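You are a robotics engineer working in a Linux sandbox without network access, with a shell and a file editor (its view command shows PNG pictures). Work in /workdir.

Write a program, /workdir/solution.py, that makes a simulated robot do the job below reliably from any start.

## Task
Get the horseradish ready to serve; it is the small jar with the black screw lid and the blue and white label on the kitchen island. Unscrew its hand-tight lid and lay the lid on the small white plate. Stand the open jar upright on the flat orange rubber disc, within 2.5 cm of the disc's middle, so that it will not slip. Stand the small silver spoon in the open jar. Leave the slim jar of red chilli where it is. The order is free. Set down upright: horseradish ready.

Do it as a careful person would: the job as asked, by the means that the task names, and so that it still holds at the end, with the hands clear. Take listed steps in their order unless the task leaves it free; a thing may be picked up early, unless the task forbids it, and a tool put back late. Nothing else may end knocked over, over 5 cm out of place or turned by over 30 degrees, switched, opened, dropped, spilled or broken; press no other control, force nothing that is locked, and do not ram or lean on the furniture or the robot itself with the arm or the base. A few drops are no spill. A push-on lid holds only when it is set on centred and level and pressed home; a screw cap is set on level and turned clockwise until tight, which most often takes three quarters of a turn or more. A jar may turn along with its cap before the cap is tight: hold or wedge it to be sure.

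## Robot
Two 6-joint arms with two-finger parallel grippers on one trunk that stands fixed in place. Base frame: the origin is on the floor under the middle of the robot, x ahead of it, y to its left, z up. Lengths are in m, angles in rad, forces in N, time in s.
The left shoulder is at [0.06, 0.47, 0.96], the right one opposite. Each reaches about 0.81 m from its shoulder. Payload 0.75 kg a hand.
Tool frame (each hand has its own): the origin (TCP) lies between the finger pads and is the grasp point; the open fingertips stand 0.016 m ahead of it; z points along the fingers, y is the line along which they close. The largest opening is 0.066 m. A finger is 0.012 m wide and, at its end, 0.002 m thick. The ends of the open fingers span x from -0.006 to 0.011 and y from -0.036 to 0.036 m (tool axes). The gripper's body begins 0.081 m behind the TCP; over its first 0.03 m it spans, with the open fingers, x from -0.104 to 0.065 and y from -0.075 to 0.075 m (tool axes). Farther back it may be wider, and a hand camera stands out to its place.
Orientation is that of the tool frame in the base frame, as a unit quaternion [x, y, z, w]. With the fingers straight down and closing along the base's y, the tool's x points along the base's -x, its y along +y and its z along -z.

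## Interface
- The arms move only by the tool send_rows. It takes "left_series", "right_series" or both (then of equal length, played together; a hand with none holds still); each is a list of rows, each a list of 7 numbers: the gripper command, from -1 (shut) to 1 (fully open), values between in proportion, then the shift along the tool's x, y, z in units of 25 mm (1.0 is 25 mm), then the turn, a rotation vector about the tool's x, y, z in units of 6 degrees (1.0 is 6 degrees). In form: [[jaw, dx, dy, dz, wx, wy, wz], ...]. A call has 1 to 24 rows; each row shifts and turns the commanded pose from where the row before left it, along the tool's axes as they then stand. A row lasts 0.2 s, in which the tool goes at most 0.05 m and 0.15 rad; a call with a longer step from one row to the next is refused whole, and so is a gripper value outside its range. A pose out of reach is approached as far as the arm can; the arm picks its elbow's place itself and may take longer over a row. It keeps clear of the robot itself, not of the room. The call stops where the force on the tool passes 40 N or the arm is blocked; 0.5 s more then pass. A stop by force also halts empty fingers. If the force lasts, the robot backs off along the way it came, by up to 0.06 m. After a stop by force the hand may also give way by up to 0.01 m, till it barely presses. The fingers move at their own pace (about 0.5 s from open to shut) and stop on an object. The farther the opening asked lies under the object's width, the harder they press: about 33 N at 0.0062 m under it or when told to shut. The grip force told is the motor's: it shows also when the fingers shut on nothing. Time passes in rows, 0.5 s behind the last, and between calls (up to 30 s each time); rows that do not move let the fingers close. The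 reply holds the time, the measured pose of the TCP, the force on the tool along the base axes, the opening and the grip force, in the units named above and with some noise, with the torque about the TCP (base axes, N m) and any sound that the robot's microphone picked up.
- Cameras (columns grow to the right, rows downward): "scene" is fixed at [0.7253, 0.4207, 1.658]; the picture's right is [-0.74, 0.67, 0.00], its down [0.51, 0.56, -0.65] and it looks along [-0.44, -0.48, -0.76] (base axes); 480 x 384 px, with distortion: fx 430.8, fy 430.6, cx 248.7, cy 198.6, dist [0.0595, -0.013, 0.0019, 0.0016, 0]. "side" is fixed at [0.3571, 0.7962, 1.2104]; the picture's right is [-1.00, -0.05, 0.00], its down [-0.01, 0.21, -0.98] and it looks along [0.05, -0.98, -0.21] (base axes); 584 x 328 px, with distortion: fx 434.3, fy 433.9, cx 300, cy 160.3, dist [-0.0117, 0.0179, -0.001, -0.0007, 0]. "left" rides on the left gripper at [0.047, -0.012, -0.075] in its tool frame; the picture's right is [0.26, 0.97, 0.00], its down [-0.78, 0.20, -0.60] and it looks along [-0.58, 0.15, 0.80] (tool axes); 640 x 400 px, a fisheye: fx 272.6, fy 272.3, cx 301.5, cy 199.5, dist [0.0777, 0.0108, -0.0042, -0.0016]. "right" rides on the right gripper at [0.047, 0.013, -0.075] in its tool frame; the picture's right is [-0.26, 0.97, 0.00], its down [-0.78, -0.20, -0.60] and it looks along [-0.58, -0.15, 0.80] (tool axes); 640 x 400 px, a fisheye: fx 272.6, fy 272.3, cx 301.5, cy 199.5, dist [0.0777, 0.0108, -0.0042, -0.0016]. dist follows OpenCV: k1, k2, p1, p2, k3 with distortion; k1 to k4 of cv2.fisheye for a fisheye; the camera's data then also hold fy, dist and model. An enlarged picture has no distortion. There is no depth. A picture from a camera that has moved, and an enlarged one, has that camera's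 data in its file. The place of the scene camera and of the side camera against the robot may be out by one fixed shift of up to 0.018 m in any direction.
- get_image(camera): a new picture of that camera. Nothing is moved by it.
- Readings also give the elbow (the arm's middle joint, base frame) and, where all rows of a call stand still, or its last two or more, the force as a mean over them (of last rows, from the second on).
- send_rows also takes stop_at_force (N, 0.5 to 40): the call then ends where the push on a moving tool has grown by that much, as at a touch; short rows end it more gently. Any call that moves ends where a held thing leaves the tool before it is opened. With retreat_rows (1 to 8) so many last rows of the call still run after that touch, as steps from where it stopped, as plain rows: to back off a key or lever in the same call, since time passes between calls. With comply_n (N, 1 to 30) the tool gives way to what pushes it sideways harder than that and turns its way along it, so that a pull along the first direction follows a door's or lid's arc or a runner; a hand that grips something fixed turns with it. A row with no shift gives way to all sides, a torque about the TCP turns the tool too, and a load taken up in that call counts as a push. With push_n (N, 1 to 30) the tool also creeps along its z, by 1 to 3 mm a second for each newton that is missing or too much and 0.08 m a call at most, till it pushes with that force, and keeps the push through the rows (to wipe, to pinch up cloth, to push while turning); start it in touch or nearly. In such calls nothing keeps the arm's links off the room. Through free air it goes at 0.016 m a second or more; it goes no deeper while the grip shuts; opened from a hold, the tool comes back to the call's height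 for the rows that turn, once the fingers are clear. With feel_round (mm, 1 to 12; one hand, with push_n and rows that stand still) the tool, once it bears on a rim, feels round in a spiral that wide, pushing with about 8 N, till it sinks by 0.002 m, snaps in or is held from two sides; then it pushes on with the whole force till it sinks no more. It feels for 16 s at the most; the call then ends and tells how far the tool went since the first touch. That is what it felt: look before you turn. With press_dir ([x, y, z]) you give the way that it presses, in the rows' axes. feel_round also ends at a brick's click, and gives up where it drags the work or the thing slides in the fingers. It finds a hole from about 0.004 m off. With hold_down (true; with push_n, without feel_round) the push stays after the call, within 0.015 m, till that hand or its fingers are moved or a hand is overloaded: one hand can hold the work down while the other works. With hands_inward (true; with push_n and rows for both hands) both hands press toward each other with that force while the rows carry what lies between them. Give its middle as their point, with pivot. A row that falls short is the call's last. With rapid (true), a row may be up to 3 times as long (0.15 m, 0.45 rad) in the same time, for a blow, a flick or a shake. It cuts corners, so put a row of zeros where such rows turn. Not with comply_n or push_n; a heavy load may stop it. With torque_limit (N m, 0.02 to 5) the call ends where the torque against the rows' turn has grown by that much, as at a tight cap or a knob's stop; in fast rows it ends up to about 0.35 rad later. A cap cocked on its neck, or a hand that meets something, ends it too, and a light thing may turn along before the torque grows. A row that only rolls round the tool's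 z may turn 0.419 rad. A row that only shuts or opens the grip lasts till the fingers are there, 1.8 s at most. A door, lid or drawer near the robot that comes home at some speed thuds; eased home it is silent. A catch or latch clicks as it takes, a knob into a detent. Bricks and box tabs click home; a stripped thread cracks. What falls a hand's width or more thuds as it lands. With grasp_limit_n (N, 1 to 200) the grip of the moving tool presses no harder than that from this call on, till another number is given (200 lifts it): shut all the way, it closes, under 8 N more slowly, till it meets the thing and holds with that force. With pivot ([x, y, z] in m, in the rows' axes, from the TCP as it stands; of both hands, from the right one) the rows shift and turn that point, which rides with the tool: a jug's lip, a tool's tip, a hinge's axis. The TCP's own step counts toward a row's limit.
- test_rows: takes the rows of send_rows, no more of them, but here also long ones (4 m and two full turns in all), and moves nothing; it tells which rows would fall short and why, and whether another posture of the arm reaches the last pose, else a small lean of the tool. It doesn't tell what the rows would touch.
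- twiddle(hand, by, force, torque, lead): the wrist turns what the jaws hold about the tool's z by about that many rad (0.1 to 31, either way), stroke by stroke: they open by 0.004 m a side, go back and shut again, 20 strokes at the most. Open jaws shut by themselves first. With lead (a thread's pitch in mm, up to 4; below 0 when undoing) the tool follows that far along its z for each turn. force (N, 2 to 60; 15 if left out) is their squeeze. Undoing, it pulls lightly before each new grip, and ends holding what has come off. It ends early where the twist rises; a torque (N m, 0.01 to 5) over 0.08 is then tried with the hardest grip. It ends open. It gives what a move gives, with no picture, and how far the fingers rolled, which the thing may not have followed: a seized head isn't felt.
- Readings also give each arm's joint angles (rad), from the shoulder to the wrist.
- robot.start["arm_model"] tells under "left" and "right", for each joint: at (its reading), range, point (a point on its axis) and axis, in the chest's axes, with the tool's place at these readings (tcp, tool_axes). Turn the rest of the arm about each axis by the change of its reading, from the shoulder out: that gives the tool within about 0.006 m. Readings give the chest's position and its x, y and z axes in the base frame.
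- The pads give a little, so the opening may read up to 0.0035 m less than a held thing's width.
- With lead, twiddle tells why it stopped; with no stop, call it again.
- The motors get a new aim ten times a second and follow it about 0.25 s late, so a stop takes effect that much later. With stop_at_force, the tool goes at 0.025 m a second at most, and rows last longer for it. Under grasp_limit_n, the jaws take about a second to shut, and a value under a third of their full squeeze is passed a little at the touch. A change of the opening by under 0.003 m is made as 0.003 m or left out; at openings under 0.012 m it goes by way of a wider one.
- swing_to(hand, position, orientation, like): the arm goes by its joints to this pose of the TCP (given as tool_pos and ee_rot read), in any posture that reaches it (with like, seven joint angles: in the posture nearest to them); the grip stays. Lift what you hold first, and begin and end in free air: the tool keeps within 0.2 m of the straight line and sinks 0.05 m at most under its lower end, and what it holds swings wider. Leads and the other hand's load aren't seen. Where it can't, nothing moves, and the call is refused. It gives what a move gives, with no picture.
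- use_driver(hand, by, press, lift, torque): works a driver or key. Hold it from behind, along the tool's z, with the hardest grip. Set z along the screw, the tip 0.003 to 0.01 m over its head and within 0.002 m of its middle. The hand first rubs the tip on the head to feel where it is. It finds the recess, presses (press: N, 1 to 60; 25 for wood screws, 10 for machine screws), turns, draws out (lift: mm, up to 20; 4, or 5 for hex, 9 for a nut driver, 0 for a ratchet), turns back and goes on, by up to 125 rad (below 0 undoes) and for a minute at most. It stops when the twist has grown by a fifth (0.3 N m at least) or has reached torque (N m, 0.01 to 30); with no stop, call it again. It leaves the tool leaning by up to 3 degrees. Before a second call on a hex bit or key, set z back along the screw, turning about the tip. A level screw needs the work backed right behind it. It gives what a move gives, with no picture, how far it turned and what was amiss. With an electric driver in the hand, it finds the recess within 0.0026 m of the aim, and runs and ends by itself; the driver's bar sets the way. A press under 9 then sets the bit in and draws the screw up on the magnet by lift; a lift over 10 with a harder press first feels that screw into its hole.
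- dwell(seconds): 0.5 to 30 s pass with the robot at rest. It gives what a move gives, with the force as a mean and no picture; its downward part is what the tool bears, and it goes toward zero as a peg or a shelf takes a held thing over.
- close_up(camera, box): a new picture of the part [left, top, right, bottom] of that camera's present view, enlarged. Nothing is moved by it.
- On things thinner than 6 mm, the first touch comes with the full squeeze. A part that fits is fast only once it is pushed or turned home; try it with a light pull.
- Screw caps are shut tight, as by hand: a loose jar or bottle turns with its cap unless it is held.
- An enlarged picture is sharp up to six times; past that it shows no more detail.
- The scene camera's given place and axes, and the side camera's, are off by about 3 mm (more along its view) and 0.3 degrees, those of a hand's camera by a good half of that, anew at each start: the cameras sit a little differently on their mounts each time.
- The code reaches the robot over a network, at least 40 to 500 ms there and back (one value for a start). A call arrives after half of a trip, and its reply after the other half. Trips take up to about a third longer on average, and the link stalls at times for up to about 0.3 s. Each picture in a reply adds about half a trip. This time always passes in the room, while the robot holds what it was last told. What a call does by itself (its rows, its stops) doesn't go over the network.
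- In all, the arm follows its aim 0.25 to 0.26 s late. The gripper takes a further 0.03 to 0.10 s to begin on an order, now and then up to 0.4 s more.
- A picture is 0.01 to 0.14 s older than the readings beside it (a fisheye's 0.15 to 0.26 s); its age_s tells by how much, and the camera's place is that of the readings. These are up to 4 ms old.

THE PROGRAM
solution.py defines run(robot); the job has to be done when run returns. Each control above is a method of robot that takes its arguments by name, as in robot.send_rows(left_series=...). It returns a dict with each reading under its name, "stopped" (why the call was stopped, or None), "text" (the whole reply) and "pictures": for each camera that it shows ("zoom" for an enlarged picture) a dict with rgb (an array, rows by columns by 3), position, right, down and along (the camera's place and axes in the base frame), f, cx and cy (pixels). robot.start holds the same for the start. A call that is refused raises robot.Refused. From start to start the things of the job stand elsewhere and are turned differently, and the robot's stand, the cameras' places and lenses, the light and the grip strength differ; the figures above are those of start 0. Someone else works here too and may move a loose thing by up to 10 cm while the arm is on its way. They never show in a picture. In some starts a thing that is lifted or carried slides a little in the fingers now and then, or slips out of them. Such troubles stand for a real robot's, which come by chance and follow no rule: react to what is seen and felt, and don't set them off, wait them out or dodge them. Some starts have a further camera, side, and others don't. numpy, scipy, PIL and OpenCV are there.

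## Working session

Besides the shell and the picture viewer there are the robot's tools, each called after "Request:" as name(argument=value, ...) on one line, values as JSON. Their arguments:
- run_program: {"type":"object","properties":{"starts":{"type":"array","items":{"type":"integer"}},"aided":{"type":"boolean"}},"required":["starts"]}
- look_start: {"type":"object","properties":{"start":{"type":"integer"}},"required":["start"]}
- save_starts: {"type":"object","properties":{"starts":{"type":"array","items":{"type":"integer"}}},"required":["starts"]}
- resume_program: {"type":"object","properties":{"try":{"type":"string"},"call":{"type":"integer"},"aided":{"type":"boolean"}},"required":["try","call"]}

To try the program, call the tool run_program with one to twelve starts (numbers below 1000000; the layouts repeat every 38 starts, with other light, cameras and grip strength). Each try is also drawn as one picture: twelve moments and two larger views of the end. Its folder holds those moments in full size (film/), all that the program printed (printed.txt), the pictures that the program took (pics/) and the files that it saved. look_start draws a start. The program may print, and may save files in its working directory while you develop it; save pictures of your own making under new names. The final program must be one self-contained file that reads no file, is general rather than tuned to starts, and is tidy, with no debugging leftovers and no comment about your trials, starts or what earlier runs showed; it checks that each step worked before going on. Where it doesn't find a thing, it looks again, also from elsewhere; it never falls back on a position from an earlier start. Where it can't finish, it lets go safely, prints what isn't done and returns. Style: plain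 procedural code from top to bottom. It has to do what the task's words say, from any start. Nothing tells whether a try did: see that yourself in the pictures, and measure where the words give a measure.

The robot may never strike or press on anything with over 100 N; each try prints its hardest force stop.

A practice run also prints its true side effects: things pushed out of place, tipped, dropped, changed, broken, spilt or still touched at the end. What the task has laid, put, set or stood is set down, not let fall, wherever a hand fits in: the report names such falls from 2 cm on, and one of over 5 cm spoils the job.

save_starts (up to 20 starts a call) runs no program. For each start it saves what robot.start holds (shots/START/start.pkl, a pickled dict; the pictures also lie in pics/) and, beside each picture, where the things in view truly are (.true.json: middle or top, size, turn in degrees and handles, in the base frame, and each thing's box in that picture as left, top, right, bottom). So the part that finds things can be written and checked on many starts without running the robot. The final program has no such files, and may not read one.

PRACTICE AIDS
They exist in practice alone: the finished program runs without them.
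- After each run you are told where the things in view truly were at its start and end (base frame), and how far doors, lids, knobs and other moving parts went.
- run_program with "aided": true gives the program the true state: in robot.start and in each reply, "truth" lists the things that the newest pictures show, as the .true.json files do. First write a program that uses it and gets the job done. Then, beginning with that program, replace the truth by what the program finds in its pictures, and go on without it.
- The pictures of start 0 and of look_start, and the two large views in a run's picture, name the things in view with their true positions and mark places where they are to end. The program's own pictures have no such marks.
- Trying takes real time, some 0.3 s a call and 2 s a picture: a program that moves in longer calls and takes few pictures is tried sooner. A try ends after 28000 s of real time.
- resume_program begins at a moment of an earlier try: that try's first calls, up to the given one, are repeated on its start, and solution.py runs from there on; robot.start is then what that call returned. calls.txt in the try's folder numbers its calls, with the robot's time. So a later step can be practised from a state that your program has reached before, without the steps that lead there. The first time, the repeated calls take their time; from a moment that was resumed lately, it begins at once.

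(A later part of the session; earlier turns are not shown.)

```bash
cd /workdir && ls -la . src dev runs && wc -l src/*.py && cat runs/006_start0/printed.txt | head -150
```

```text
.:
total 68
drwxr-xr-x  8 agent agent  4096 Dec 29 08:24 .
drwxr-xr-x 22 root  root   4096 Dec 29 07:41 ..
drwxr-xr-x  2 agent agent  4096 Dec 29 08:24 dev
drwxr-xr-x  2 agent agent  4096 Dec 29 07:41 pics
drwxr-xr-x  9 agent agent  4096 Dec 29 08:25 runs
drwxr-xr-x 42 agent agent  4096 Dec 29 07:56 shots
-rw-r--r--  1 agent agent 34565 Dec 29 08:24 solution.py
drwxr-xr-x  2 agent agent  4096 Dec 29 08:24 src
drwxr-xr-x  3 agent agent  4096 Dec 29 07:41 start0

dev:
total 3228
drwxr-xr-x 2 agent agent    4096 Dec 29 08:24 .
drwxr-xr-x 8 agent agent    4096 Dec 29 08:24 ..
-rw-r--r-- 1 agent agent    4926 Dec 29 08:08 base.py
-rwxr-xr-x 1 agent agent     341 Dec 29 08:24 build.sh
-rw-r--r-- 1 agent agent     568 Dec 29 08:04 c2.py
-rw-r--r-- 1 agent agent   31697 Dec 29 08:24 clean.py
-rw-r--r-- 1 agent agent    2018 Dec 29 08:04 coll.py
-rw-r--r-- 1 agent agent  159014 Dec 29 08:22 d1.pkl
-rw-r--r-- 1 agent agent    1265 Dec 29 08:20 d1.py
-rw-r--r-- 1 agent agent    1305 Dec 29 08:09 e1.py
-rw-r--r-- 1 agent agent     952 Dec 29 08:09 f1.py
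-rw-r--r-- 1 agent agent    1523 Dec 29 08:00 g1.py
-rw-r--r-- 1 agent agent     229 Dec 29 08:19 g2.py
-rw-r--r-- 1 agent agent    2852 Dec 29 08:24 hook.py
-rw-r--r-- 1 agent agent    1185 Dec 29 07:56 lay.py
-rw-r--r-- 1 agent agent  496619 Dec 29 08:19 m1.png
-rw-r--r-- 1 agent agent 2537200 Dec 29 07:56 m2.png
-rw-r--r-- 1 agent agent     836 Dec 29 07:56 mont.py
-rw-r--r-- 1 agent agent     859 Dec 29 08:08 ov.py
-rw-r--r-- 1 agent agent    1379 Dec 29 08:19 t1.py
-rw-r--r-- 1 agent agent    3636 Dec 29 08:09 vis.py

runs:
total 36
drwxr-xr-x 9 agent agent 4096 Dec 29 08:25 .
drwxr-xr-x 8 agent agent 4096 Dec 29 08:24 ..
drwxr-xr-x 4 agent agent 4096 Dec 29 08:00 003_start0
drwxr-xr-x 4 agent agent 4096 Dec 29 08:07 004_start0
drwxr-xr-x 4 agent agent 4096 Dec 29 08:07 004_start1
drwxr-xr-x 4 agent agent 4096 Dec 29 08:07 004_start9
drwxr-xr-x 4 agent agent 4096 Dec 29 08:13 005_start0
drwxr-xr-x 4 agent agent 4096 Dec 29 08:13 005_start9
drwxr-xr-x 4 agent agent 4096 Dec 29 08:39 006_start0

src:
total 44
drwxr-xr-x 2 agent agent  4096 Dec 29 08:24 .
drwxr-xr-x 8 agent agent  4096 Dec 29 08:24 ..
-rw-r--r-- 1 agent agent  3535 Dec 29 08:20 a_head.py
-rw-r--r-- 1 agent agent 12098 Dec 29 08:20 b_vision.py
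-rw-r--r-- 1 agent agent  5323 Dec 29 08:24 c_filter.py
-rw-r--r-- 1 agent agent  6954 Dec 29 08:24 d_motion.py
-rw-r--r-- 1 agent agent  3787 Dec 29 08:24 e_task.py
   95 src/a_head.py
  232 src/b_vision.py
  128 src/c_filter.py
  139 src/d_motion.py
   72 src/e_task.py
  666 total
L0 t0 scene True | plate none plate+0.75/1.0 disc+1.00/1.0 spoon+0.73/1.0 | bias [-0.2 0.3 3.1] [-0.1 0.0 -0.0] | plate[480.7 -261.8 900.0] disc[563.9 -57.3 900.0] spoon[461.6 171.2 900.0]
L1 t4 right True | plate+0.85/0.7 disc+0.94/1.0 shut j+0.82/1.0 | bias [5.1 -1.0 -4.5] [-0.2 -1.4 5.3] | jar[421.3 -108.3 900.1] plate[491.6 -248.1 899.8]
L2 t7 left True | plate+0.84/0.6 disc+0.92/1.0 shut j-0.56/1.0 spoon-0.62/0.4 | bias [-3.9 0.4 -0.7] [-0.4 -1.6 -1.6] | disc[573.5 -41.3 900.1]
plan 0.3 -90.0 [ 62. 118.]
   send right 5 at [400.0 -143.9 1044.9] F [-8.3, -8.5, -1.8] T [-0.41, 0.26, 0.04] op 0.0661
L3 t10 right True | plate-0.84/0.4 disc+0.94/0.6 shut j+0.68/1.0 spoon+0.76/0.7 | bias [6.6 2.2 -5.2] [-0.3 -1.6 5.7] | jar[417.9 -105.7 900.1]
   send left 8 at [417.4 1.9 988.9] F [-13.3, 9.5, 0.1] T [0.1, -0.27, 0.25] op 0.0661
L4 t13 left True | plate-0.46/1.0 disc+0.90/1.0 shut j+0.80/1.0 | bias [3.3 -0.9 1.5] [-0.8 0.2 -0.7] | jar[417.2 -104.7 900.2]
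   send left 5 at [417.0 -43.6 951.0] F [-12.1, 13.5, 1.9] T [0.06, 0.11, -0.37] op 0.0661
   send left 2 at [416.5 -43.7 949.1] F [12.0, -11.0, -1.7] T [0.11, -0.13, 0.06] op 0.0661
   send left 2 at [415.2 -43.9 949.8] F [-3.2, 2.0, -7.1] T [0.0, -0.12, 0.35] op 0.0661
   send left 2 at [417.8 -43.7 955.1] F [-3.4, 1.6, -7.3] T [0.03, -0.15, 0.39] op 0.0661
   settle left True calls 4 err [0.7 0.5 -0.6] [0.9 0.6 -0.8]
L5 t19 left False | plate-0.38/0.9 disc+0.93/0.5 shut j-0.52/1.0 shut j-0.54/1.0 | bias [3.5 -1.1 1.8] [-0.8 0.1 -0.8] | jar[417.4 -104.6 900.2]
   send left 4 at [417.4 -75.0 941.3] F [-12.1, 14.5, 1.8] T [0.04, 0.1, -0.34] op 0.0661
   send left 2 at [417.3 -74.1 938.8] F [13.3, -15.3, -4.2] T [0.05, -0.06, -0.02] op 0.0661
   send left 2 at [417.2 -73.9 939.1] F [0.0, -3.2, -7.0] T [0.12, -0.2, 0.24] op 0.0661
   send left 2 at [417.2 -73.5 940.1] F [-1.0, 1.0, -8.8] T [-0.09, 0.08, -0.06] op 0.0661
   settle left True calls 4 err [-0.1 0.6 -0.5] [0.8 -0.8 -0.3]
L6 t26 left False | plate none shut j-0.28/1.0 shut j-0.32/1.0 shut j-0.20/1.0 shut j-0.34/1.0 | bias [3.5 -1.1 1.8] [-0.8 0.1 -0.8] | jar[417.4 -104.6 900.2]
   send left 3 at [418.0 -98.7 942.6] F [-14.2, 15.3, 2.0] T [-0.08, 0.09, -0.05] op 0.0661
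   send left 2 at [416.1 -98.1 937.7] F [4.6, -2.3, 4.3] T [0.03, 0.09, -0.38] op 0.0661
   send left 2 at [416.9 -98.7 938.4] F [-12.6, 15.0, 1.0] T [-0.08, 0.09, -0.11] op 0.0661
   send left 2 at [417.2 -99.3 940.3] F [-1.2, 1.4, -9.1] T [-0.07, 0.07, -0.06] op 0.0661
   settle left True calls 4 err [-0.1 -0.2 -0.4] [0.4 -0.6 -0.1]
L7 t32 left False | plate none shut j-0.30/1.0 shut j-0.42/1.0 shut j-0.24/1.0 | bias [3.5 -1.1 1.8] [-0.8 0.1 -0.8] | jar[417.4 -104.6 900.2]
   send left 1 at [417.7 -99.4 942.0] F [5.6, -4.2, -1.3] T [-0.07, 0.08, -0.08] op 0.0581
left grip 0.0581 32.6
L8 t34 left False | plate-0.31/0.9 shut j-0.42/1.0 shut j-0.30/1.0 shut j-0.12/1.0 | bias [3.5 -1.1 1.8] [-0.8 0.1 -0.8] | jar[417.4 -104.6 900.2]
   send right 5 at [415.5 -109.5 1012.8] F [-9.9, -11.6, -2.5] T [-0.22, 0.35, 0.11] op 0.0661
   send right 2 at [415.9 -108.0 1015.2] F [-11.0, -12.6, -6.2] T [0.33, -0.27, -0.03] op 0.0661
   settle right True calls 2 err [0.3 -0.1 -1.1] [-0.1 0.2 -0.1]
L9 t38 right True | disc+0.66/0.6 shut j+0.56/1.0 spoon none | bias [5.9 2.7 -3.7] [-0.0 -1.8 5.3] | jar[416.5 -104.8 900.6]
   send right 3 at [415.1 -109.3 989.7] F [1.7, -0.4, 6.0] T [-0.36, 0.23, 0.03] op 0.0661
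   send right 2 at [415.7 -108.2 993.5] F [-12.2, -11.4, -4.4] T [0.25, -0.32, -0.03] op 0.0661
   send right 2 at [415.0 -108.1 990.5] F [10.5, 8.2, 3.9] T [-0.35, 0.29, 0.08] op 0.0661
   send right 2 at [413.9 -107.7 992.8] F [1.4, -1.7, -4.6] T [0.09, 0.04, 0.02] op 0.0661
   send right 2 at [414.5 -109.3 990.3] F [0.4, 2.1, 6.1] T [-0.25, 0.36, 0.08] op 0.0661
   send right 2 at [414.6 -108.8 989.8] F [-9.0, -10.5, -2.8] T [0.01, 0.1, 0.07] op 0.0661
   settle right True calls 6 err [-0.1 -0.6 -2.0] [-1.1 0.3 -0.1]
L10 t46 right False | disc none shut j-0.52/1.0 shut j-0.44/1.0 shut j-0.28/1.0 shut j-0.21/0.7 spoon none | bias [5.9 2.7 -3.7] [-0.0 -1.8 5.3] | jar[416.5 -104.8 900.6]
L11 t46 scene True | plate-0.53/1.0 disc+1.00/1.0 shut j+0.66/1.0 spoon+0.84/1.0 | bias [4.2 15.5 0.3] [-0.1 -0.1 0.1] | jar[415.6 -105.6 901.1]
   send right 1 at [413.6 -108.6 990.3] F [-8.5, -10.0, 0.3] T [0.07, -0.06, -0.03] op 0.0498
right grip 0.0498 33.1
   send right 13 at [421.4 -111.0 992.6] F [-14.8, -11.1, -4.7] T [0.16, -0.65, -0.21] op 0.0494
   send right 2 at [421.6 -110.5 997.0] F [-7.1, -4.6, -11.9] T [0.45, -0.42, -0.09] op 0.0494
RISE 4.323920879274801 4.491027154624239
L12 t54 left False | plate-0.20/1.0 shut jar none shut j-0.11/0.9 | bias [3.2 -1.6 1.8] [-1.0 0.2 -0.9] | jar[415.6 -105.6 901.1]
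   send right 2 at [422.9 -109.3 996.3] F [2.4, 2.4, 10.1] T [-0.27, 0.07, 0.07] op 0.0494
   send right 1 at [422.8 -109.3 993.8] F [4.4, 4.5, 10.5] T [-0.24, 0.14, 0.17] op 0.0642
   send right 12 at [414.6 -110.7 991.3] F [12.3, 5.9, 5.3] T [-0.2, 0.45, 0.29] op 0.0642
L13 t61 right True | disc none shut j+0.64/1.0 spoon none | bias [17.2 7.8 0.1] [-0.3 2.6 5.2] | jar[415.6 -105.5 901.1]
   send right 3 at [414.2 -108.1 988.9] F [12.1, 12.0, 1.0] T [-0.32, 0.25, 0.08] op 0.0642
   send right 2 at [415.2 -108.6 992.3] F [1.2, 2.2, -7.9] T [0.23, -0.3, -0.03] op 0.0642
   settle right True calls 2 err [1.4 0.2 0.0] [-0.4 0.0 -0.1]
   send right 1 at [412.3 -106.2 994.4] F [9.0, 12.2, -0.4] T [-0.16, 0.09, 0.04] op 0.049
right grip 0.049 33.3
   send right 12 at [419.7 -109.8 995.1] F [-14.7, -9.7, 0.0] T [0.14, -0.68, -0.27] op 0.0486
   send right 2 at [419.4 -110.2 998.8] F [0.5, 2.9, -8.0] T [0.1, -0.06, 0.1] op 0.0486
RISE 3.7222518490818146 4.00091388001933
L14 t70 left False | plate-0.24/1.0 shut j-0.24/0.9 shut j-0.20/0.9 | bias [3.2 -1.7 1.7] [-1.0 0.2 -0.9] | jar[415.6 -105.5 901.1]
   send right 2 at [420.3 -108.1 996.4] F [9.5, 7.8, 12.5] T [-0.26, 0.0, 0.11] op 0.0486
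   send right 1 at [421.3 -109.6 994.0] F [-1.8, -0.5, 2.1] T [0.27, -0.14, -0.19] op 0.0638
   send right 12 at [412.3 -107.4 993.5] F [14.8, 11.6, 2.9] T [-0.36, 0.31, 0.09] op 0.0638
L15 t77 right False | disc-0.42/0.7 shut j-0.37/1.0 shut j-0.44/1.0 shut j-0.46/1.0 shut j-0.49/0.9 spoon none | bias [17.2 7.8 0.1] [-0.3 2.6 5.2] | jar[415.6 -105.5 901.1]
   send right 2 at [414.2 -109.2 993.0] F [-4.1, -0.7, 3.8] T [-0.12, 0.0, 0.04] op 0.0638
   settle right True calls 1 err [0.4 -0.4 0.7] [0.2 -0.3 0.1]
   send right 1 at [410.9 -105.9 992.9] F [-6.8, -0.2, 3.0] T [-0.04, 0.01, 0.02] op 0.0494
right grip 0.0494 33.2
   send right 12 at [421.9 -111.8 993.3] F [-14.4, -11.6, -0.4] T [0.08, -0.59, -0.26] op 0.0494
   send right 2 at [421.4 -112.5 995.8] F [-7.7, -5.4, -13.7] T [0.32, -0.23, -0.19] op 0.0494
RISE 2.47809244474706 2.7006430479790122
L16 t86 left False | plate-0.30/1.0 shut j-0.20/0.9 shut j-0.17/0.8 | bias [3.2 -1.7 1.7] [-1.0 0.2 -0.9] | jar[415.6 -105.5 901.1]
   send right 2 at [421.5 -112.0 995.3] F [19.1, 12.7, 5.4] T [-0.44, 0.16, 0.19] op 0.0494
   send right 1 at [421.5 -112.0 995.2] F [13.7, 9.1, 2.3] T [-0.1, 0.38, 0.17] op 0.0642
   send right 12 at [414.0 -108.1 991.2] F [14.5, 12.0, 2.6] T [-0.16, 0.38, 0.11] op 0.0646
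L17 t92 right False | disc-0.53/0.7 shut j-0.41/0.9 shut j-0.44/1.0 shut j-0.28/1.0 shut j-0.44/0.9 spoon none | bias [17.2 7.8 0.1] [-0.3 2.6 5.2] | jar[415.6 -105.5 901.1]
   settle right True calls 0 err [0.2 0.7 -1.1] [-0.0 -0.1 0.4]
   send right 1 at [410.4 -105.7 992.3] F [5.1, 8.0, -0.1] T [0.22, -0.15, -0.11] op 0.0486
right grip 0.0486 33.2
   send right 12 at [421.7 -111.0 992.9] F [-15.7, -10.1, 0.1] T [0.15, -0.41, -0.28] op 0.0486
   send right 2 at [421.4 -111.7 997.8] F [-10.4, -5.8, -14.3] T [0.28, -0.19, -0.14] op 0.0486
RISE 4.925470843848201 5.00814210419509
L18 t99 left False | plate-0.17/1.0 shut jar none | bias [3.2 -1.7 1.7] [-1.0 0.2 -0.9] | jar[415.6 -105.5 901.1]
   send right 2 at [422.2 -110.4 995.5] F [3.6, 2.6, 11.8] T [-0.31, 0.17, 0.1] op 0.0486
   send right 1 at [421.8 -110.5 992.6] F [-2.3, -2.0, 6.0] T [-0.15, 0.03, 0.08] op 0.0635
   send right 12 at [414.3 -108.4 992.2] F [14.5, 13.0, 2.0] T [-0.21, 0.39, 0.1] op 0.0638
L19 t105 right False | disc-0.50/0.6 shut j-0.44/0.9 shut j-0.30/1.0 shut j-0.28/1.0 shut j-0.22/1.0 spoon-0.24/0.9 | bias [17.2 7.8 0.1] [-0.3 2.6 5.2] | jar[415.6 -105.5 901.1]
   settle right True calls 0 err [0.5 0.4 -0.1] [0.1 -0.0 0.4]
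   send right 1 at [410.5 -105.3 992.3] F [6.1, 7.4, 0.6] T [0.2, 0.01, 0.04] op 0.0486
right grip 0.0486 32.9
   send right 12 at [421.1 -110.0 993.4] F [-14.8, -10.9, 0.0] T [0.12, -0.4, -0.23] op 0.0483
   send right 2 at [420.7 -110.7 998.3] F [-11.2, -6.7, -15.8] T [0.3, -0.19, -0.19] op 0.0483
RISE 4.925923135846388 4.9072661045301835
L20 t112 left False | plate-0.21/1.0 shut j-0.23/0.9 | bias [3.2 -1.7 1.7] [-1.0 0.2 -0.9] | jar[415.6 -105.5 901.1]
   send right 2 at [421.3 -109.5 994.4] F [5.3, 3.7, 11.6] T [-0.32, 0.13, 0.21] op 0.0483
   send right 1 at [421.6 -109.5 992.7] F [-3.9, -0.8, 4.6] T [0.02, -0.22, -0.07] op 0.0642
   send right 12 at [413.2 -107.3 992.1] F [14.8, 12.4, 1.1] T [-0.22, 0.35, 0.08] op 0.0642
L21 t119 right False | disc none shut j-0.53/0.9 shut j-0.50/1.0 shut j-0.56/1.0 shut j-0.24/1.0 spoon-0.22/0.9 | bias [17.2 7.8 0.1] [-0.3 2.6 5.2] | jar[415.6 -105.5 901.1]
   send right 2 at [413.5 -110.2 991.9] F [2.5, 4.0, -4.8] T [0.18, -0.3, -0.03] op 0.0642
   settle right True calls 1 err [-0.4 -1.4 -0.4] [-0.2 -0.1 0.0]
   send right 1 at [409.8 -106.9 992.9] F [4.5, 10.4, -0.8] T [-0.05, -0.14, -0.03] op 0.0486
right grip 0.0486 33.1
   send right 12 at [423.4 -111.4 994.1] F [-14.3, -11.3, -0.7] T [0.06, -0.71, -0.55] op 0.0486
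   send right 2 at [423.4 -111.2 998.1] F [-2.2, -3.1, -9.1] T [0.31, -0.21, -0.15] op 0.0483
RISE 3.947477360741636 0.4718522159138372
L22 t127 left False | plate-0.21/1.0 shut j-0.30/0.9 | bias [3.2 -1.7 1.7] [-1.0 0.2 -0.9] | jar[415.6 -105.5 901.1]
   send right 2 at [424.2 -110.3 994.1] F [-1.5, -2.5, 7.4] T [-0.03, -0.09, 0.03] op 0.0483
   send right 1 at [423.1 -110.2 991.4] F [-3.3, -1.9, 4.9] T [-0.06, 0.09, 0.06] op 0.0642
   send right 12 at [413.7 -107.9 990.7] F [13.7, 11.9, 2.6] T [-0.21, 0.4, 0.13] op 0.0646
L23 t134 right False | disc+0.56/0.6 shut j-0.26/0.9 shut j-0.50/1.0 shut j-0.36/1.0 shut j-0.22/1.0 spoon none | bias [7.5 3.2 -5.6] [0.8 -1.5 3.9] | jar[415.7 -105.4 901.1]
   send right 2 at [415.4 -106.5 994.3] F [-9.1, -8.6, -1.5] T [0.42, -0.1, -0.07] op 0.0646
   send right 2 at [414.2 -106.9 993.9] F [-11.2, -6.8, -0.5] T [0.29, -0.27, -0.06] op 0.0646
   send right 2 at [413.4 -107.8 993.3] F [13.7, 15.3, 2.8] T [-0.29, 0.27, -0.01] op 0.0646
   settle right True calls 3 err [-0.5 0.9 1.0] [0.7 -0.1 -0.5]
   send right 1 at [410.9 -105.5 994.2] F [3.7, 9.3, -0.5] T [0.39, -0.17, -0.17] op 0.0536
right grip 0.0536 31.9
   send right 13 at [429.3 -119.8 994.7] F [-11.3, -14.8, 1.7] T [0.2, -0.89, -0.7] op 0.0483
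   send right 2 at [426.9 -120.4 999.0] F [6.7, 1.5, -0.7] T [-0.16, -0.25, -0.14] op 0.0471
RISE 4.286788661559515 1.584531564293723
L24 t145 left False | plate-0.17/1.0 shut j-0.26/1.0 shut j-0.16/1.0 | bias [3.2 -1.6 1.7] [-1.0 0.1 -0.9] | jar[415.7 -105.4 901.1]
   send right 2 at [427.0 -119.3 996.2] F [7.9, -0.1, 13.4] T [-0.21, 0.2, 0.12] op 0.0471
   send right 1 at [424.8 -117.1 991.9] F [-0.8, -3.7, 5.3] T [0.14, -0.42, -0.21] op 0.0642
   send right 12 at [414.5 -111.6 991.6] F [13.0, 9.0, 5.0] T [-0.17, 0.42, 0.2] op 0.0642
L25 t151 right False | disc none shut j-0.18/1.0 shut j-0.32/1.0 shut j-0.26/0.8 shut j-0.34/1.0 spoon none | bias [7.5 3.2 -5.6] [0.8 -1.5 3.9] | jar[415.7 -105.4 901.1]
   send right 2 at [414.5 -111.2 992.1] F [8.5, 3.4, 2.2] T [-0.21, 0.49, 0.22] op 0.0638
   send right 2 at [414.5 -111.2 991.3] F [-11.3, -14.3, 0.8] T [0.32, -0.15, 0.1] op 0.0638
   send right 2 at [415.2 -110.4 991.3] F [-11.5, -13.6, 1.8] T [-0.16, 0.34, 0.25] op 0.0638
   send right 2 at [416.2 -108.7 992.7] F [11.7, 7.7, 2.3] T [-0.39, 0.27, 0.22] op 0.0638
   send right 2 at [414.4 -110.0 992.7] F [13.1, 10.3, 3.0] T [-0.15, -0.06, 0.14] op 0.0638
   send right 2 at [413.9 -109.9 992.3] F [-11.2, -13.6, 0.6] T [0.23, -0.18, 0.05] op 0.0638
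   settle right True calls 6 err [0.0 -1.2 0.0] [-0.4 -0.4 0.5]
   send right 1 at [412.1 -107.7 991.5] F [-7.4, -9.2, 1.8] T [0.1, 0.25, 0.14] op 0.0502
right grip 0.0502 33.1
   send right 12 at [425.9 -115.1 994.4] F [-11.5, -11.4, 1.2] T [0.0, -0.79, -0.93] op 0.0471
   send right 2 at [425.7 -115.9 997.1] F [-5.9, -6.9, -12.5] T [0.32, -0.49, -0.15] op 0.0467
RISE 2.6320383650940693 2.6001443676462177
L26 t166 left False | plate-0.16/1.0 shut j-0.18/1.0 shut j-0.20/1.0 | bias [3.2 -1.6 1.7] [-1.0 0.1 -0.9] | jar[415.7 -105.4 901.1]
   send right 2 at [427.1 -115.1 997.4] F [15.4, 7.3, 5.3] T [-0.32, 0.07, 0.08] op 0.0467
   send right 1 at [426.4 -113.3 997.1] F [15.6, 10.6, 5.2] T [-0.27, 0.28, 0.09] op 0.0638
   send right 12 at [414.6 -108.9 994.1] F [12.1, 6.2, 5.2] T [-0.22, 0.52, 0.27] op 0.0638
L27 t172 right False | disc none shut j-0.22/1.0 shut j-0.37/0.8 shut j-0.38/1.0 shut j-0.38/1.0 spoon none | bias [7.5 3.2 -5.6] [0.8 -1.5 3.9] | jar[415.7 -105.4 901.1]
   send right 2 at [414.5 -108.6 994.3] F [11.5, 7.7, 6.3] T [-0.37, 0.32, 0.27] op 0.0635
   send right 2 at [413.7 -109.5 992.8] F [-4.2, -3.8, 7.9] T [0.4, 0.01, 0.14] op 0.0638
   settle right True calls 2 err [-0.2 -0.7 0.5] [-0.1 0.0 0.2]
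   send right 1 at [411.6 -107.1 990.4] F [1.1, 2.0, 10.7] T [0.08, 0.83, 0.08] op 0.0483
right grip 0.0483 33.0
   send right 13 at [425.1 -113.2 991.5] F [-10.1, -10.8, -0.2] T [0.37, -0.52, -0.4] op 0.0429
   send right 2 at [425.8 -113.6 994.4] F [-6.0, -6.7, -12.2] T [0.36, -0.39, -0.23] op 0.0426
RISE 2.8094267497885683 3.0975662574317386
```

```bash
cd /workdir && cat src/a_head.py src/b_vision.py
```

```text
"""Get the horseradish ready: lid on the plate, open jar on the disc, spoon in the jar.

The left hand holds the jar from the side while the right hand unscrews the lid and
lays it on the plate. The left hand then stands the jar on the disc and the spoon in it.

Things are found by fitting their outlines to the pictures. One filter keeps the poses
of the things together with the error of each hand's readings, so that every picture
also tells where the hand truly is. Poses are 4 x 4 matrices; lengths are in m.
"""
import cv2
import numpy as np
from scipy.ndimage import gaussian_filter1d, map_coordinates
from scipy.spatial.transform import Rotation

DEG = np.pi / 180
UP = np.array([0.0, 0.0, 1.0])
HANDS = ("left", "right")
TABLE = 0.9                                  # height of the worktop
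WORK_AREA = ((0.28, 0.88), (-0.58, 0.58))    # x and y range in which things are sought
FULL_OPENING = 0.066

# Round things as rings of (radius, height over the thing's foot).
LID = ((0.0250, 0.0005), (0.0247, 0.0105), (0.0228, 0.013))
LID_SEAT = 0.076
JAR_BODY = ((0.0275, 0.001), (0.030, 0.005), (0.030, 0.060))
JAR_MOUTH = ((0.0225, 0.085),)
DISC = ((0.046, 0.0), (0.046, 0.003))
PLATE = ((0.095, 0.0215),)
PLATE_WELL = 0.005
# Half of the spoon's outline as (along, across, height), the bowl toward +x.
SPOON = [(0.0455 + 0.022 * np.cos(a), 0.014 * np.sin(a), 0.0055) for a in np.linspace(0, 2.92, 14)]
SPOON += [(-0.042, 0.0048, 0.003), (-0.0625, 0.0058, 0.003), (-0.0675, 0.0035, 0.003)]
# Two convex pieces that cover a fully open finger (mm, tool axes).
FINGER = (((-5, 32, 16), (10, 32, 16), (10, 37, 16), (19, 35, -20), (19, 56, -20), (-30, 37, -40), (-30, 61, -40)),
          ((19, 36, -20), (19, 58, -20), (29, 37, -33), (29, 62, -33), (26, 38, -60), (26, 62, -60),
           (-30, 37, -40), (-30, 61, -40), (-22, 38, -78), (20, 62, -78), (20, 38, -78)))

BODIES = HANDS + ("scene", "jar", "lid", "plate", "disc", "spoon")
SLOT = {name: slice(6 * i, 6 * i + 6) for i, name in enumerate(BODIES)}


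class Trouble(Exception):
    """The job cannot be carried on."""


# ---------------------------------------------------------------- geometry

def turn(vector):
    return Rotation.from_rotvec(vector).as_matrix()


def turn_between(a, b):
    """The rotation vector, in the base axes, that takes pose a's axes to pose b's."""
    return Rotation.from_matrix(b[:3, :3] @ a[:3, :3].T).as_rotvec()


def frame(position, axes=np.eye(3)):
    pose = np.eye(4)
    pose[:3, :3], pose[:3, 3] = axes, position
    return pose


def nudged(pose, change):
    """The pose shifted by change[:3] and turned about its own origin by change[3:]."""
    return frame(pose[:3, 3] + change[:3], turn(change[3:]) @ pose[:3, :3])


def shifted(pose, shift):
    return frame(pose[:3, 3] + shift, pose[:3, :3])


def placed(pose, points):
    return np.asarray(points) @ pose[:3, :3].T + pose[:3, 3]


def level(heading):
    return np.array([np.cos(heading), np.sin(heading), 0.0])


def heading_of(vector):
    return np.arctan2(vector[1], vector[0])


def pointing(heading, pitch, roll=0.0):
    """Tool axes with the fingers along a heading, pitched down, closing on a level line."""
    z = level(heading) * np.cos(pitch) - UP * np.sin(pitch)
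    y = level(heading + np.pi / 2)
    return np.column_stack([np.cross(y, z), y, z]) @ turn(UP * roll)


def ring(radius, height, count=120):
    angles = np.arange(count) * 2 * np.pi / count
    return np.stack([radius * np.cos(angles), radius * np.sin(angles), np.full(count, height)], 1)


# ---------------------------------------------------------------- pictures

def pixels(view, points):
    """Where points, given in the camera's frame, lie in its picture."""
    x, y, z = np.moveaxis(points, -1, 0)
    k = view.get("dist")
    if view.get("model") == "fisheye":
        off_axis = np.hypot(x, y) + 1e-12
        angle = np.arctan2(off_axis, z)
        a2 = np.minimum(angle, 1.5) ** 2
        scale = angle * (1 + a2 * (k[0] + a2 * (k[1] + a2 * (k[2] + a2 * k[3])))) / off_axis
        a, b = x * scale, y * scale
    else:
        a, b = x / np.maximum(z, 1e-3), y / np.maximum(z, 1e-3)
        if k is not None:
            r2 = np.minimum(a * a + b * b, 2.0)
            scale = 1 + r2 * (k[0] + r2 * (k[1] + r2 * k[4]))
            a, b = (a * scale + 2 * k[2] * a * b + k[3] * (r2 + 2 * a * a),
                    b * scale + 2 * k[3] * a * b + k[2] * (r2 + 2 * b * b))
    return np.stack([view["cx"] + view["f"] * a, view["cy"] + view.get("fy", view["f"]) * b], -1)


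def sample(image, spots, order=1):
    """The image's values at pixel spots; 0 outside it for order 0."""
    mode = "nearest" if order else "constant"
    return map_coordinates(image, [spots[..., 1], spots[..., 0]], order=order, mode=mode)


def make_view(s, camera, picture):
    """A picture with its camera's pose, its usable pixels and the cues that mark each thing."""
    view = dict(picture, camera=camera)
    view["pose"] = frame(picture["position"], np.column_stack([picture[k] for k in ("right", "down", "along")]))
    height, width = picture["rgb"].shape[:2]
    hidden = np.zeros((height, width), np.uint8)
    if camera in HANDS:
        columns, rows = np.meshgrid(np.arange(width), np.arange(height))
        hidden[np.hypot(columns - view["cx"], rows - view["cy"]) > 1.2 * view["f"]] = 1
        tool = np.linalg.inv(view["pose"]) @ reading(s, camera)
        inward = np.array([0, (FULL_OPENING - opening(s, camera)) / 2, 0])
        for side in (1, -1):
            for piece in FINGER:
                corners = (np.array(piece) / 1000 - inward) * [1, side, 1]
                wire = np.vstack([np.linspace(a, b, 6) for a in corners for b in corners])
                spots = np.clip(pixels(view, placed(tool, wire)), -3000, 3000).astype(np.int32)
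                cv2.fillConvexPoly(hidden, cv2.convexHull(spots), 1)
        hidden = cv2.dilate(hidden, np.ones((9, 9), np.uint8))
    view["usable"] = hidden == 0
    rgb = cv2.GaussianBlur(picture["rgb"].astype(np.float32), (0, 0), 0.7)
    red, green, blue = cv2.split(rgb)
    view["cue"] = {
        "dark": -np.sqrt(rgb.mean(2) + 10) / 6,
        "orange": 4 * (red - green) / (red + green + 20),
        "white": blue / 100,
        "silver": 3 * (blue - red) / (blue + red + 20) + blue / 200,
        "glass": np.sqrt(rgb + 10) / 6,
    }
    return view


def contour(view, pose, points, count, hull):
    """Evenly spread points of a closed outline and their outward normals in the picture."""
    spots = pixels(view, placed(pose, points))
    if hull:
        points = points[cv2.convexHull(spots.astype(np.float32), returnPoints=False)[:, 0]]
    points = np.vstack([points, points[:1]])
    spots = pixels(view, placed(pose, points))
    run_length = np.r_[0, np.cumsum(np.linalg.norm(np.diff(spots, axis=0), axis=1))]
    marks = np.linspace(0, run_length[-1], count, endpoint=False)

    def at(offset):
        return np.stack([np.interp((marks + offset) % run_length[-1], run_length, c) for c in points.T], 1)

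    along = pixels(view, placed(pose, at(1.5))) - pixels(view, placed(pose, at(-1.5)))
    normals = along[:, ::-1] * [1, -1] / (np.linalg.norm(along, axis=1)[:, None] + 1e-9)
    return at(0), normals * np.sign(cv2.contourArea(spots.astype(np.float32), True))


def outline(view, shape, pose):
    """A shape's outline as seen at a pose in the camera's frame: parts of (cue, points, normals)."""
    def round_part(cue, rings, count, lift=0.0):
        points = np.vstack([ring(radius, height + lift) for radius, height in rings])
        return (cue,) + contour(view, pose, points, count, len(rings) > 1)

    if shape == "plate":
        return [round_part("white", PLATE, 80)]
    if shape == "disc":
        return [round_part("orange", DISC, 50)]
    if shape == "lid":
        return [round_part("dark", LID, 50)]
    if shape == "spoon":
        half = np.array(SPOON)
        return [("silver",) + contour(view, pose, np.vstack([half, half[:0:-1] * [1, -1, 1]]), 70, False)]
    _, points, normals = round_part("glass", JAR_BODY, 50)
    low = points[:, 2] < 0.056
    top = round_part("dark", LID, 50, LID_SEAT) if shape == "shut jar" else round_part("glass", JAR_MOUTH, 40)
    return [top, ("glass", points[low], normals[low])]


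def edges(view, cue, spots, normals, reach):
    """The strongest edge near each spot along its normal; which were found; which could be seen."""
    steps = np.arange(-reach - 2, reach + 2.01, 0.5)
    lines = spots[:, None] + normals[:, None] * steps[None, :, None]
    sideways = normals[:, None, ::-1] * [1, -1]
    slopes = [gaussian_filter1d(sum(sample(layer, lines + k * sideways) for k in (-1, 0, 1)) / 3, 1.5, 1, order=1)
              for layer in cv2.split(view["cue"][cue])]
    strength = 2 * (np.sqrt(np.mean(np.square(slopes), 0)) if cue == "glass" else -slopes[0])
    usable = sample(view["usable"], lines, 0)
    best = (strength * usable * np.exp(-0.5 * (steps / reach) ** 2))[:, 4:-4].argmax(1) + 4
    index = np.arange(len(spots))
    before, peak, after = (strength[index, best + k] for k in (-1, 0, 1))
    offset = steps[best] + 0.25 * np.clip((after - before) / np.maximum(2 * peak - before - after, 1e-6), -1, 1)
    found = usable[index, best - 3] & usable[index, best + 3] & (peak > 0.03) & (peak >= np.maximum(before, after))
    return spots + normals * offset[:, None], found, sample(view["usable"], spots, 0)


def solve(misses, information, start, softness):
    """Robust least squares under a Gaussian prior about zero; gives the change and its information."""
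    change = start.copy()
    for _ in range(5):
        miss = misses(change)
        slope = np.stack([(misses(change + 1e-5 * unit) - miss) / 1e-5 for unit in np.eye(len(change))], 1)
        weighted = slope.T / (1 + (miss / softness) ** 2)
        gained = weighted @ slope
        change -= np.linalg.solve(gained + information, weighted @ miss + information @ change)
    return change, gained


def slide_to_edges(view, shape, pose, slack):
    """The pose shifted, by up to slack, to where the outline lies best on the picture's edges."""
    distance = np.linalg.norm(pose[:3, 3])
    ray = pose[:3, 3] / distance
    across = np.cross(ray, [0, 1, 0.01])
    across /= np.linalg.norm(across)
    step = max(1.5 * distance / view["f"], slack / 14)
    span = np.arange(-np.ceil(slack / step), np.ceil(slack / step) + 1) * step
    depths = np.arange(-3, 4) * min(slack / 3, 0.04 * distance)
    shifts = np.stack(np.meshgrid(span, span, depths), -1).reshape(-1, 3) @ [across, np.cross(ray, across), ray]
    blur = max(1.0, 0.7 * step * view["f"] / distance)
    score = -0.1 * (np.linalg.norm(shifts, axis=1) / slack) ** 2
    for cue, points, normals in outline(view, shape, pose):
        spots = pixels(view, placed(pose, points)[None] + shifts[:, None])
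        slopes = [sample(cv2.Sobel(layer, -1, 1, 0), spots) * normals[:, 0] +
                  sample(cv2.Sobel(layer, -1, 0, 1), spots) * normals[:, 1]
                  for layer in cv2.split(cv2.GaussianBlur(view["cue"][cue], (0, 0), blur))]
        strength = np.mean(np.abs(slopes), 0) if cue == "glass" else -slopes[0]
        score += (np.tanh(strength * blur * 0.8) * sample(view["usable"], spots, 0)).mean(1)
    return shifted(pose, shifts[score.argmax()])


def trace(view, shape, guess, slack, wobble):
    """Fit a shape to the picture near a guessed pose in the camera's frame; None if it is not there."""
    guess = slide_to_edges(view, shape, guess, slack)
    information = np.diag(np.repeat([slack / 2, wobble], 3) ** -2.0)
    change = np.zeros(6)
    for reach in (6, 4, 3, 2, 2):
        pose = nudged(guess, change)
        parts = []
        for cue, points, normals in outline(view, shape, pose):
            spots, found, seen = edges(view, cue, pixels(view, placed(pose, points)), normals, reach)
            parts.append((points[found], spots[found], normals[found], seen))
        points, spots, normals = (np.vstack([part[k] for part in parts]) for k in range(3))
        if len(points) < 12:
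            return None

        def misses(trial):
            return np.sum((pixels(view, placed(nudged(guess, trial), points)) - spots) * normals, 1)

        change, _ = solve(misses, information, change, reach / 3)
    pose = nudged(guess, change)
    close = np.abs(misses(change)) < 1.0
    seen = parts[0][3]
    quality = close[:len(parts[0][0])].sum() / max(seen.sum(), 1)
    return {"pose": pose, "points": points, "spots": spots, "normals": normals,
            "quality": quality, "seen": seen.mean(), "colour": colour(view, shape, pose)}


def colour(view, shape, pose):
    """The middling red, green and blue of a shape's face."""
    if shape == "spoon":
        points = ring(0.007, 0.004, 24) + [0.0455, 0, 0]
    else:
        radius, height = {"plate": (0.08, 0.018), "disc": (0.038, 0.003), "lid": (0.016, 0.008)}.get(
            shape, (0.016, LID_SEAT + 0.008))
        points = ring(radius, height, 48)
    spots = pixels(view, placed(pose, points))
    spots = spots[sample(view["usable"], spots, 0)]
    if not len(spots):
        return np.full(3, np.nan)
    return np.array([np.median(sample(layer, spots)) for layer in cv2.split(view["rgb"])], float)


def candidates(view, shape, camera_pose, foot):
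    """Likely poses of a shape with its foot at a given height, best first, from a plan view."""
    cue, radius, height, gap, full = {
        "plate": ("white", 0.095, 0.021, 0.014, 0.5), "disc": ("orange", 0.046, 0.003, 0.012, 0.5),
        "lid": ("dark", 0.025, 0.007, 0.011, 0.8), "shut jar": ("dark", 0.025, LID_SEAT + 0.007, 0.011, 0.8),
        "spoon": ("silver", 0.0, 0.004, 0.0, 0.4)}[shape]
    if shape == "spoon":
        middle = np.array([(x, 0, 0) for x in np.linspace(-0.055, 0.015, 6)])
        bowl = np.array([level(a) for a in np.linspace(-2.2, 2.2, 8)])
        inner = np.vstack([middle, middle, bowl * [0.013, 0.007, 0] + [0.0455, 0, 0]])
        outer = np.vstack([middle + [0, 0.012, 0], middle - [0, 0.012, 0], bowl * [0.032, 0.021, 0] + [0.0455, 0, 0]])
        headings = np.arange(60) * 6 * DEG
    else:
        inner = np.vstack([ring(radius - gap, 0, 16), ring(0.3 * radius, 0, 16)])
        outer = np.vstack([ring(radius + gap, 0, 16)] * 2)
        headings = [0.0]
    cell, border = 0.0025, 48
    xs, ys = (np.arange(low - border * cell, high + border * cell, cell) for low, high in WORK_AREA)
    plan = np.stack(np.broadcast_arrays(xs[:, None], ys[None], foot + height), -1)
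    spots = pixels(view, placed(np.linalg.inv(camera_pose), plan))
    values = np.where(sample(view["usable"], spots, 0), sample(view["cue"][cue], spots), np.nan) / np.float32(full)

    def moved_plan(point):
        i, j = np.round(point[:2] / cell).astype(int) + border
        return values[i:i + len(xs) - 2 * border, j:j + len(ys) - 2 * border]

    scores = []
    for heading in headings:
        axes = turn(UP * heading)
        contrast = np.array([moved_plan(axes @ a) - moved_plan(axes @ b) for a, b in zip(inner, outer)])
        known = np.isfinite(contrast).sum(0)
        scores.append(np.nansum(np.clip(contrast, -1, 1), 0) / np.maximum(known, 0.75 * len(inner)))
    which, score = np.argmax(scores, 0), cv2.GaussianBlur(np.max(scores, 0).astype(np.float32), (0, 0), 0.7)
    found = []
    while len(found) < 3 and score.max() > 0.4:
        i, j = np.unravel_index(score.argmax(), score.shape)
        found.append(frame([xs[i + border], ys[j + border], foot], turn(UP * headings[which[i, j]])))
        cv2.circle(score, (int(j), int(i)), int(max(radius, 0.035) / cell), 0, -1)
    return found
```

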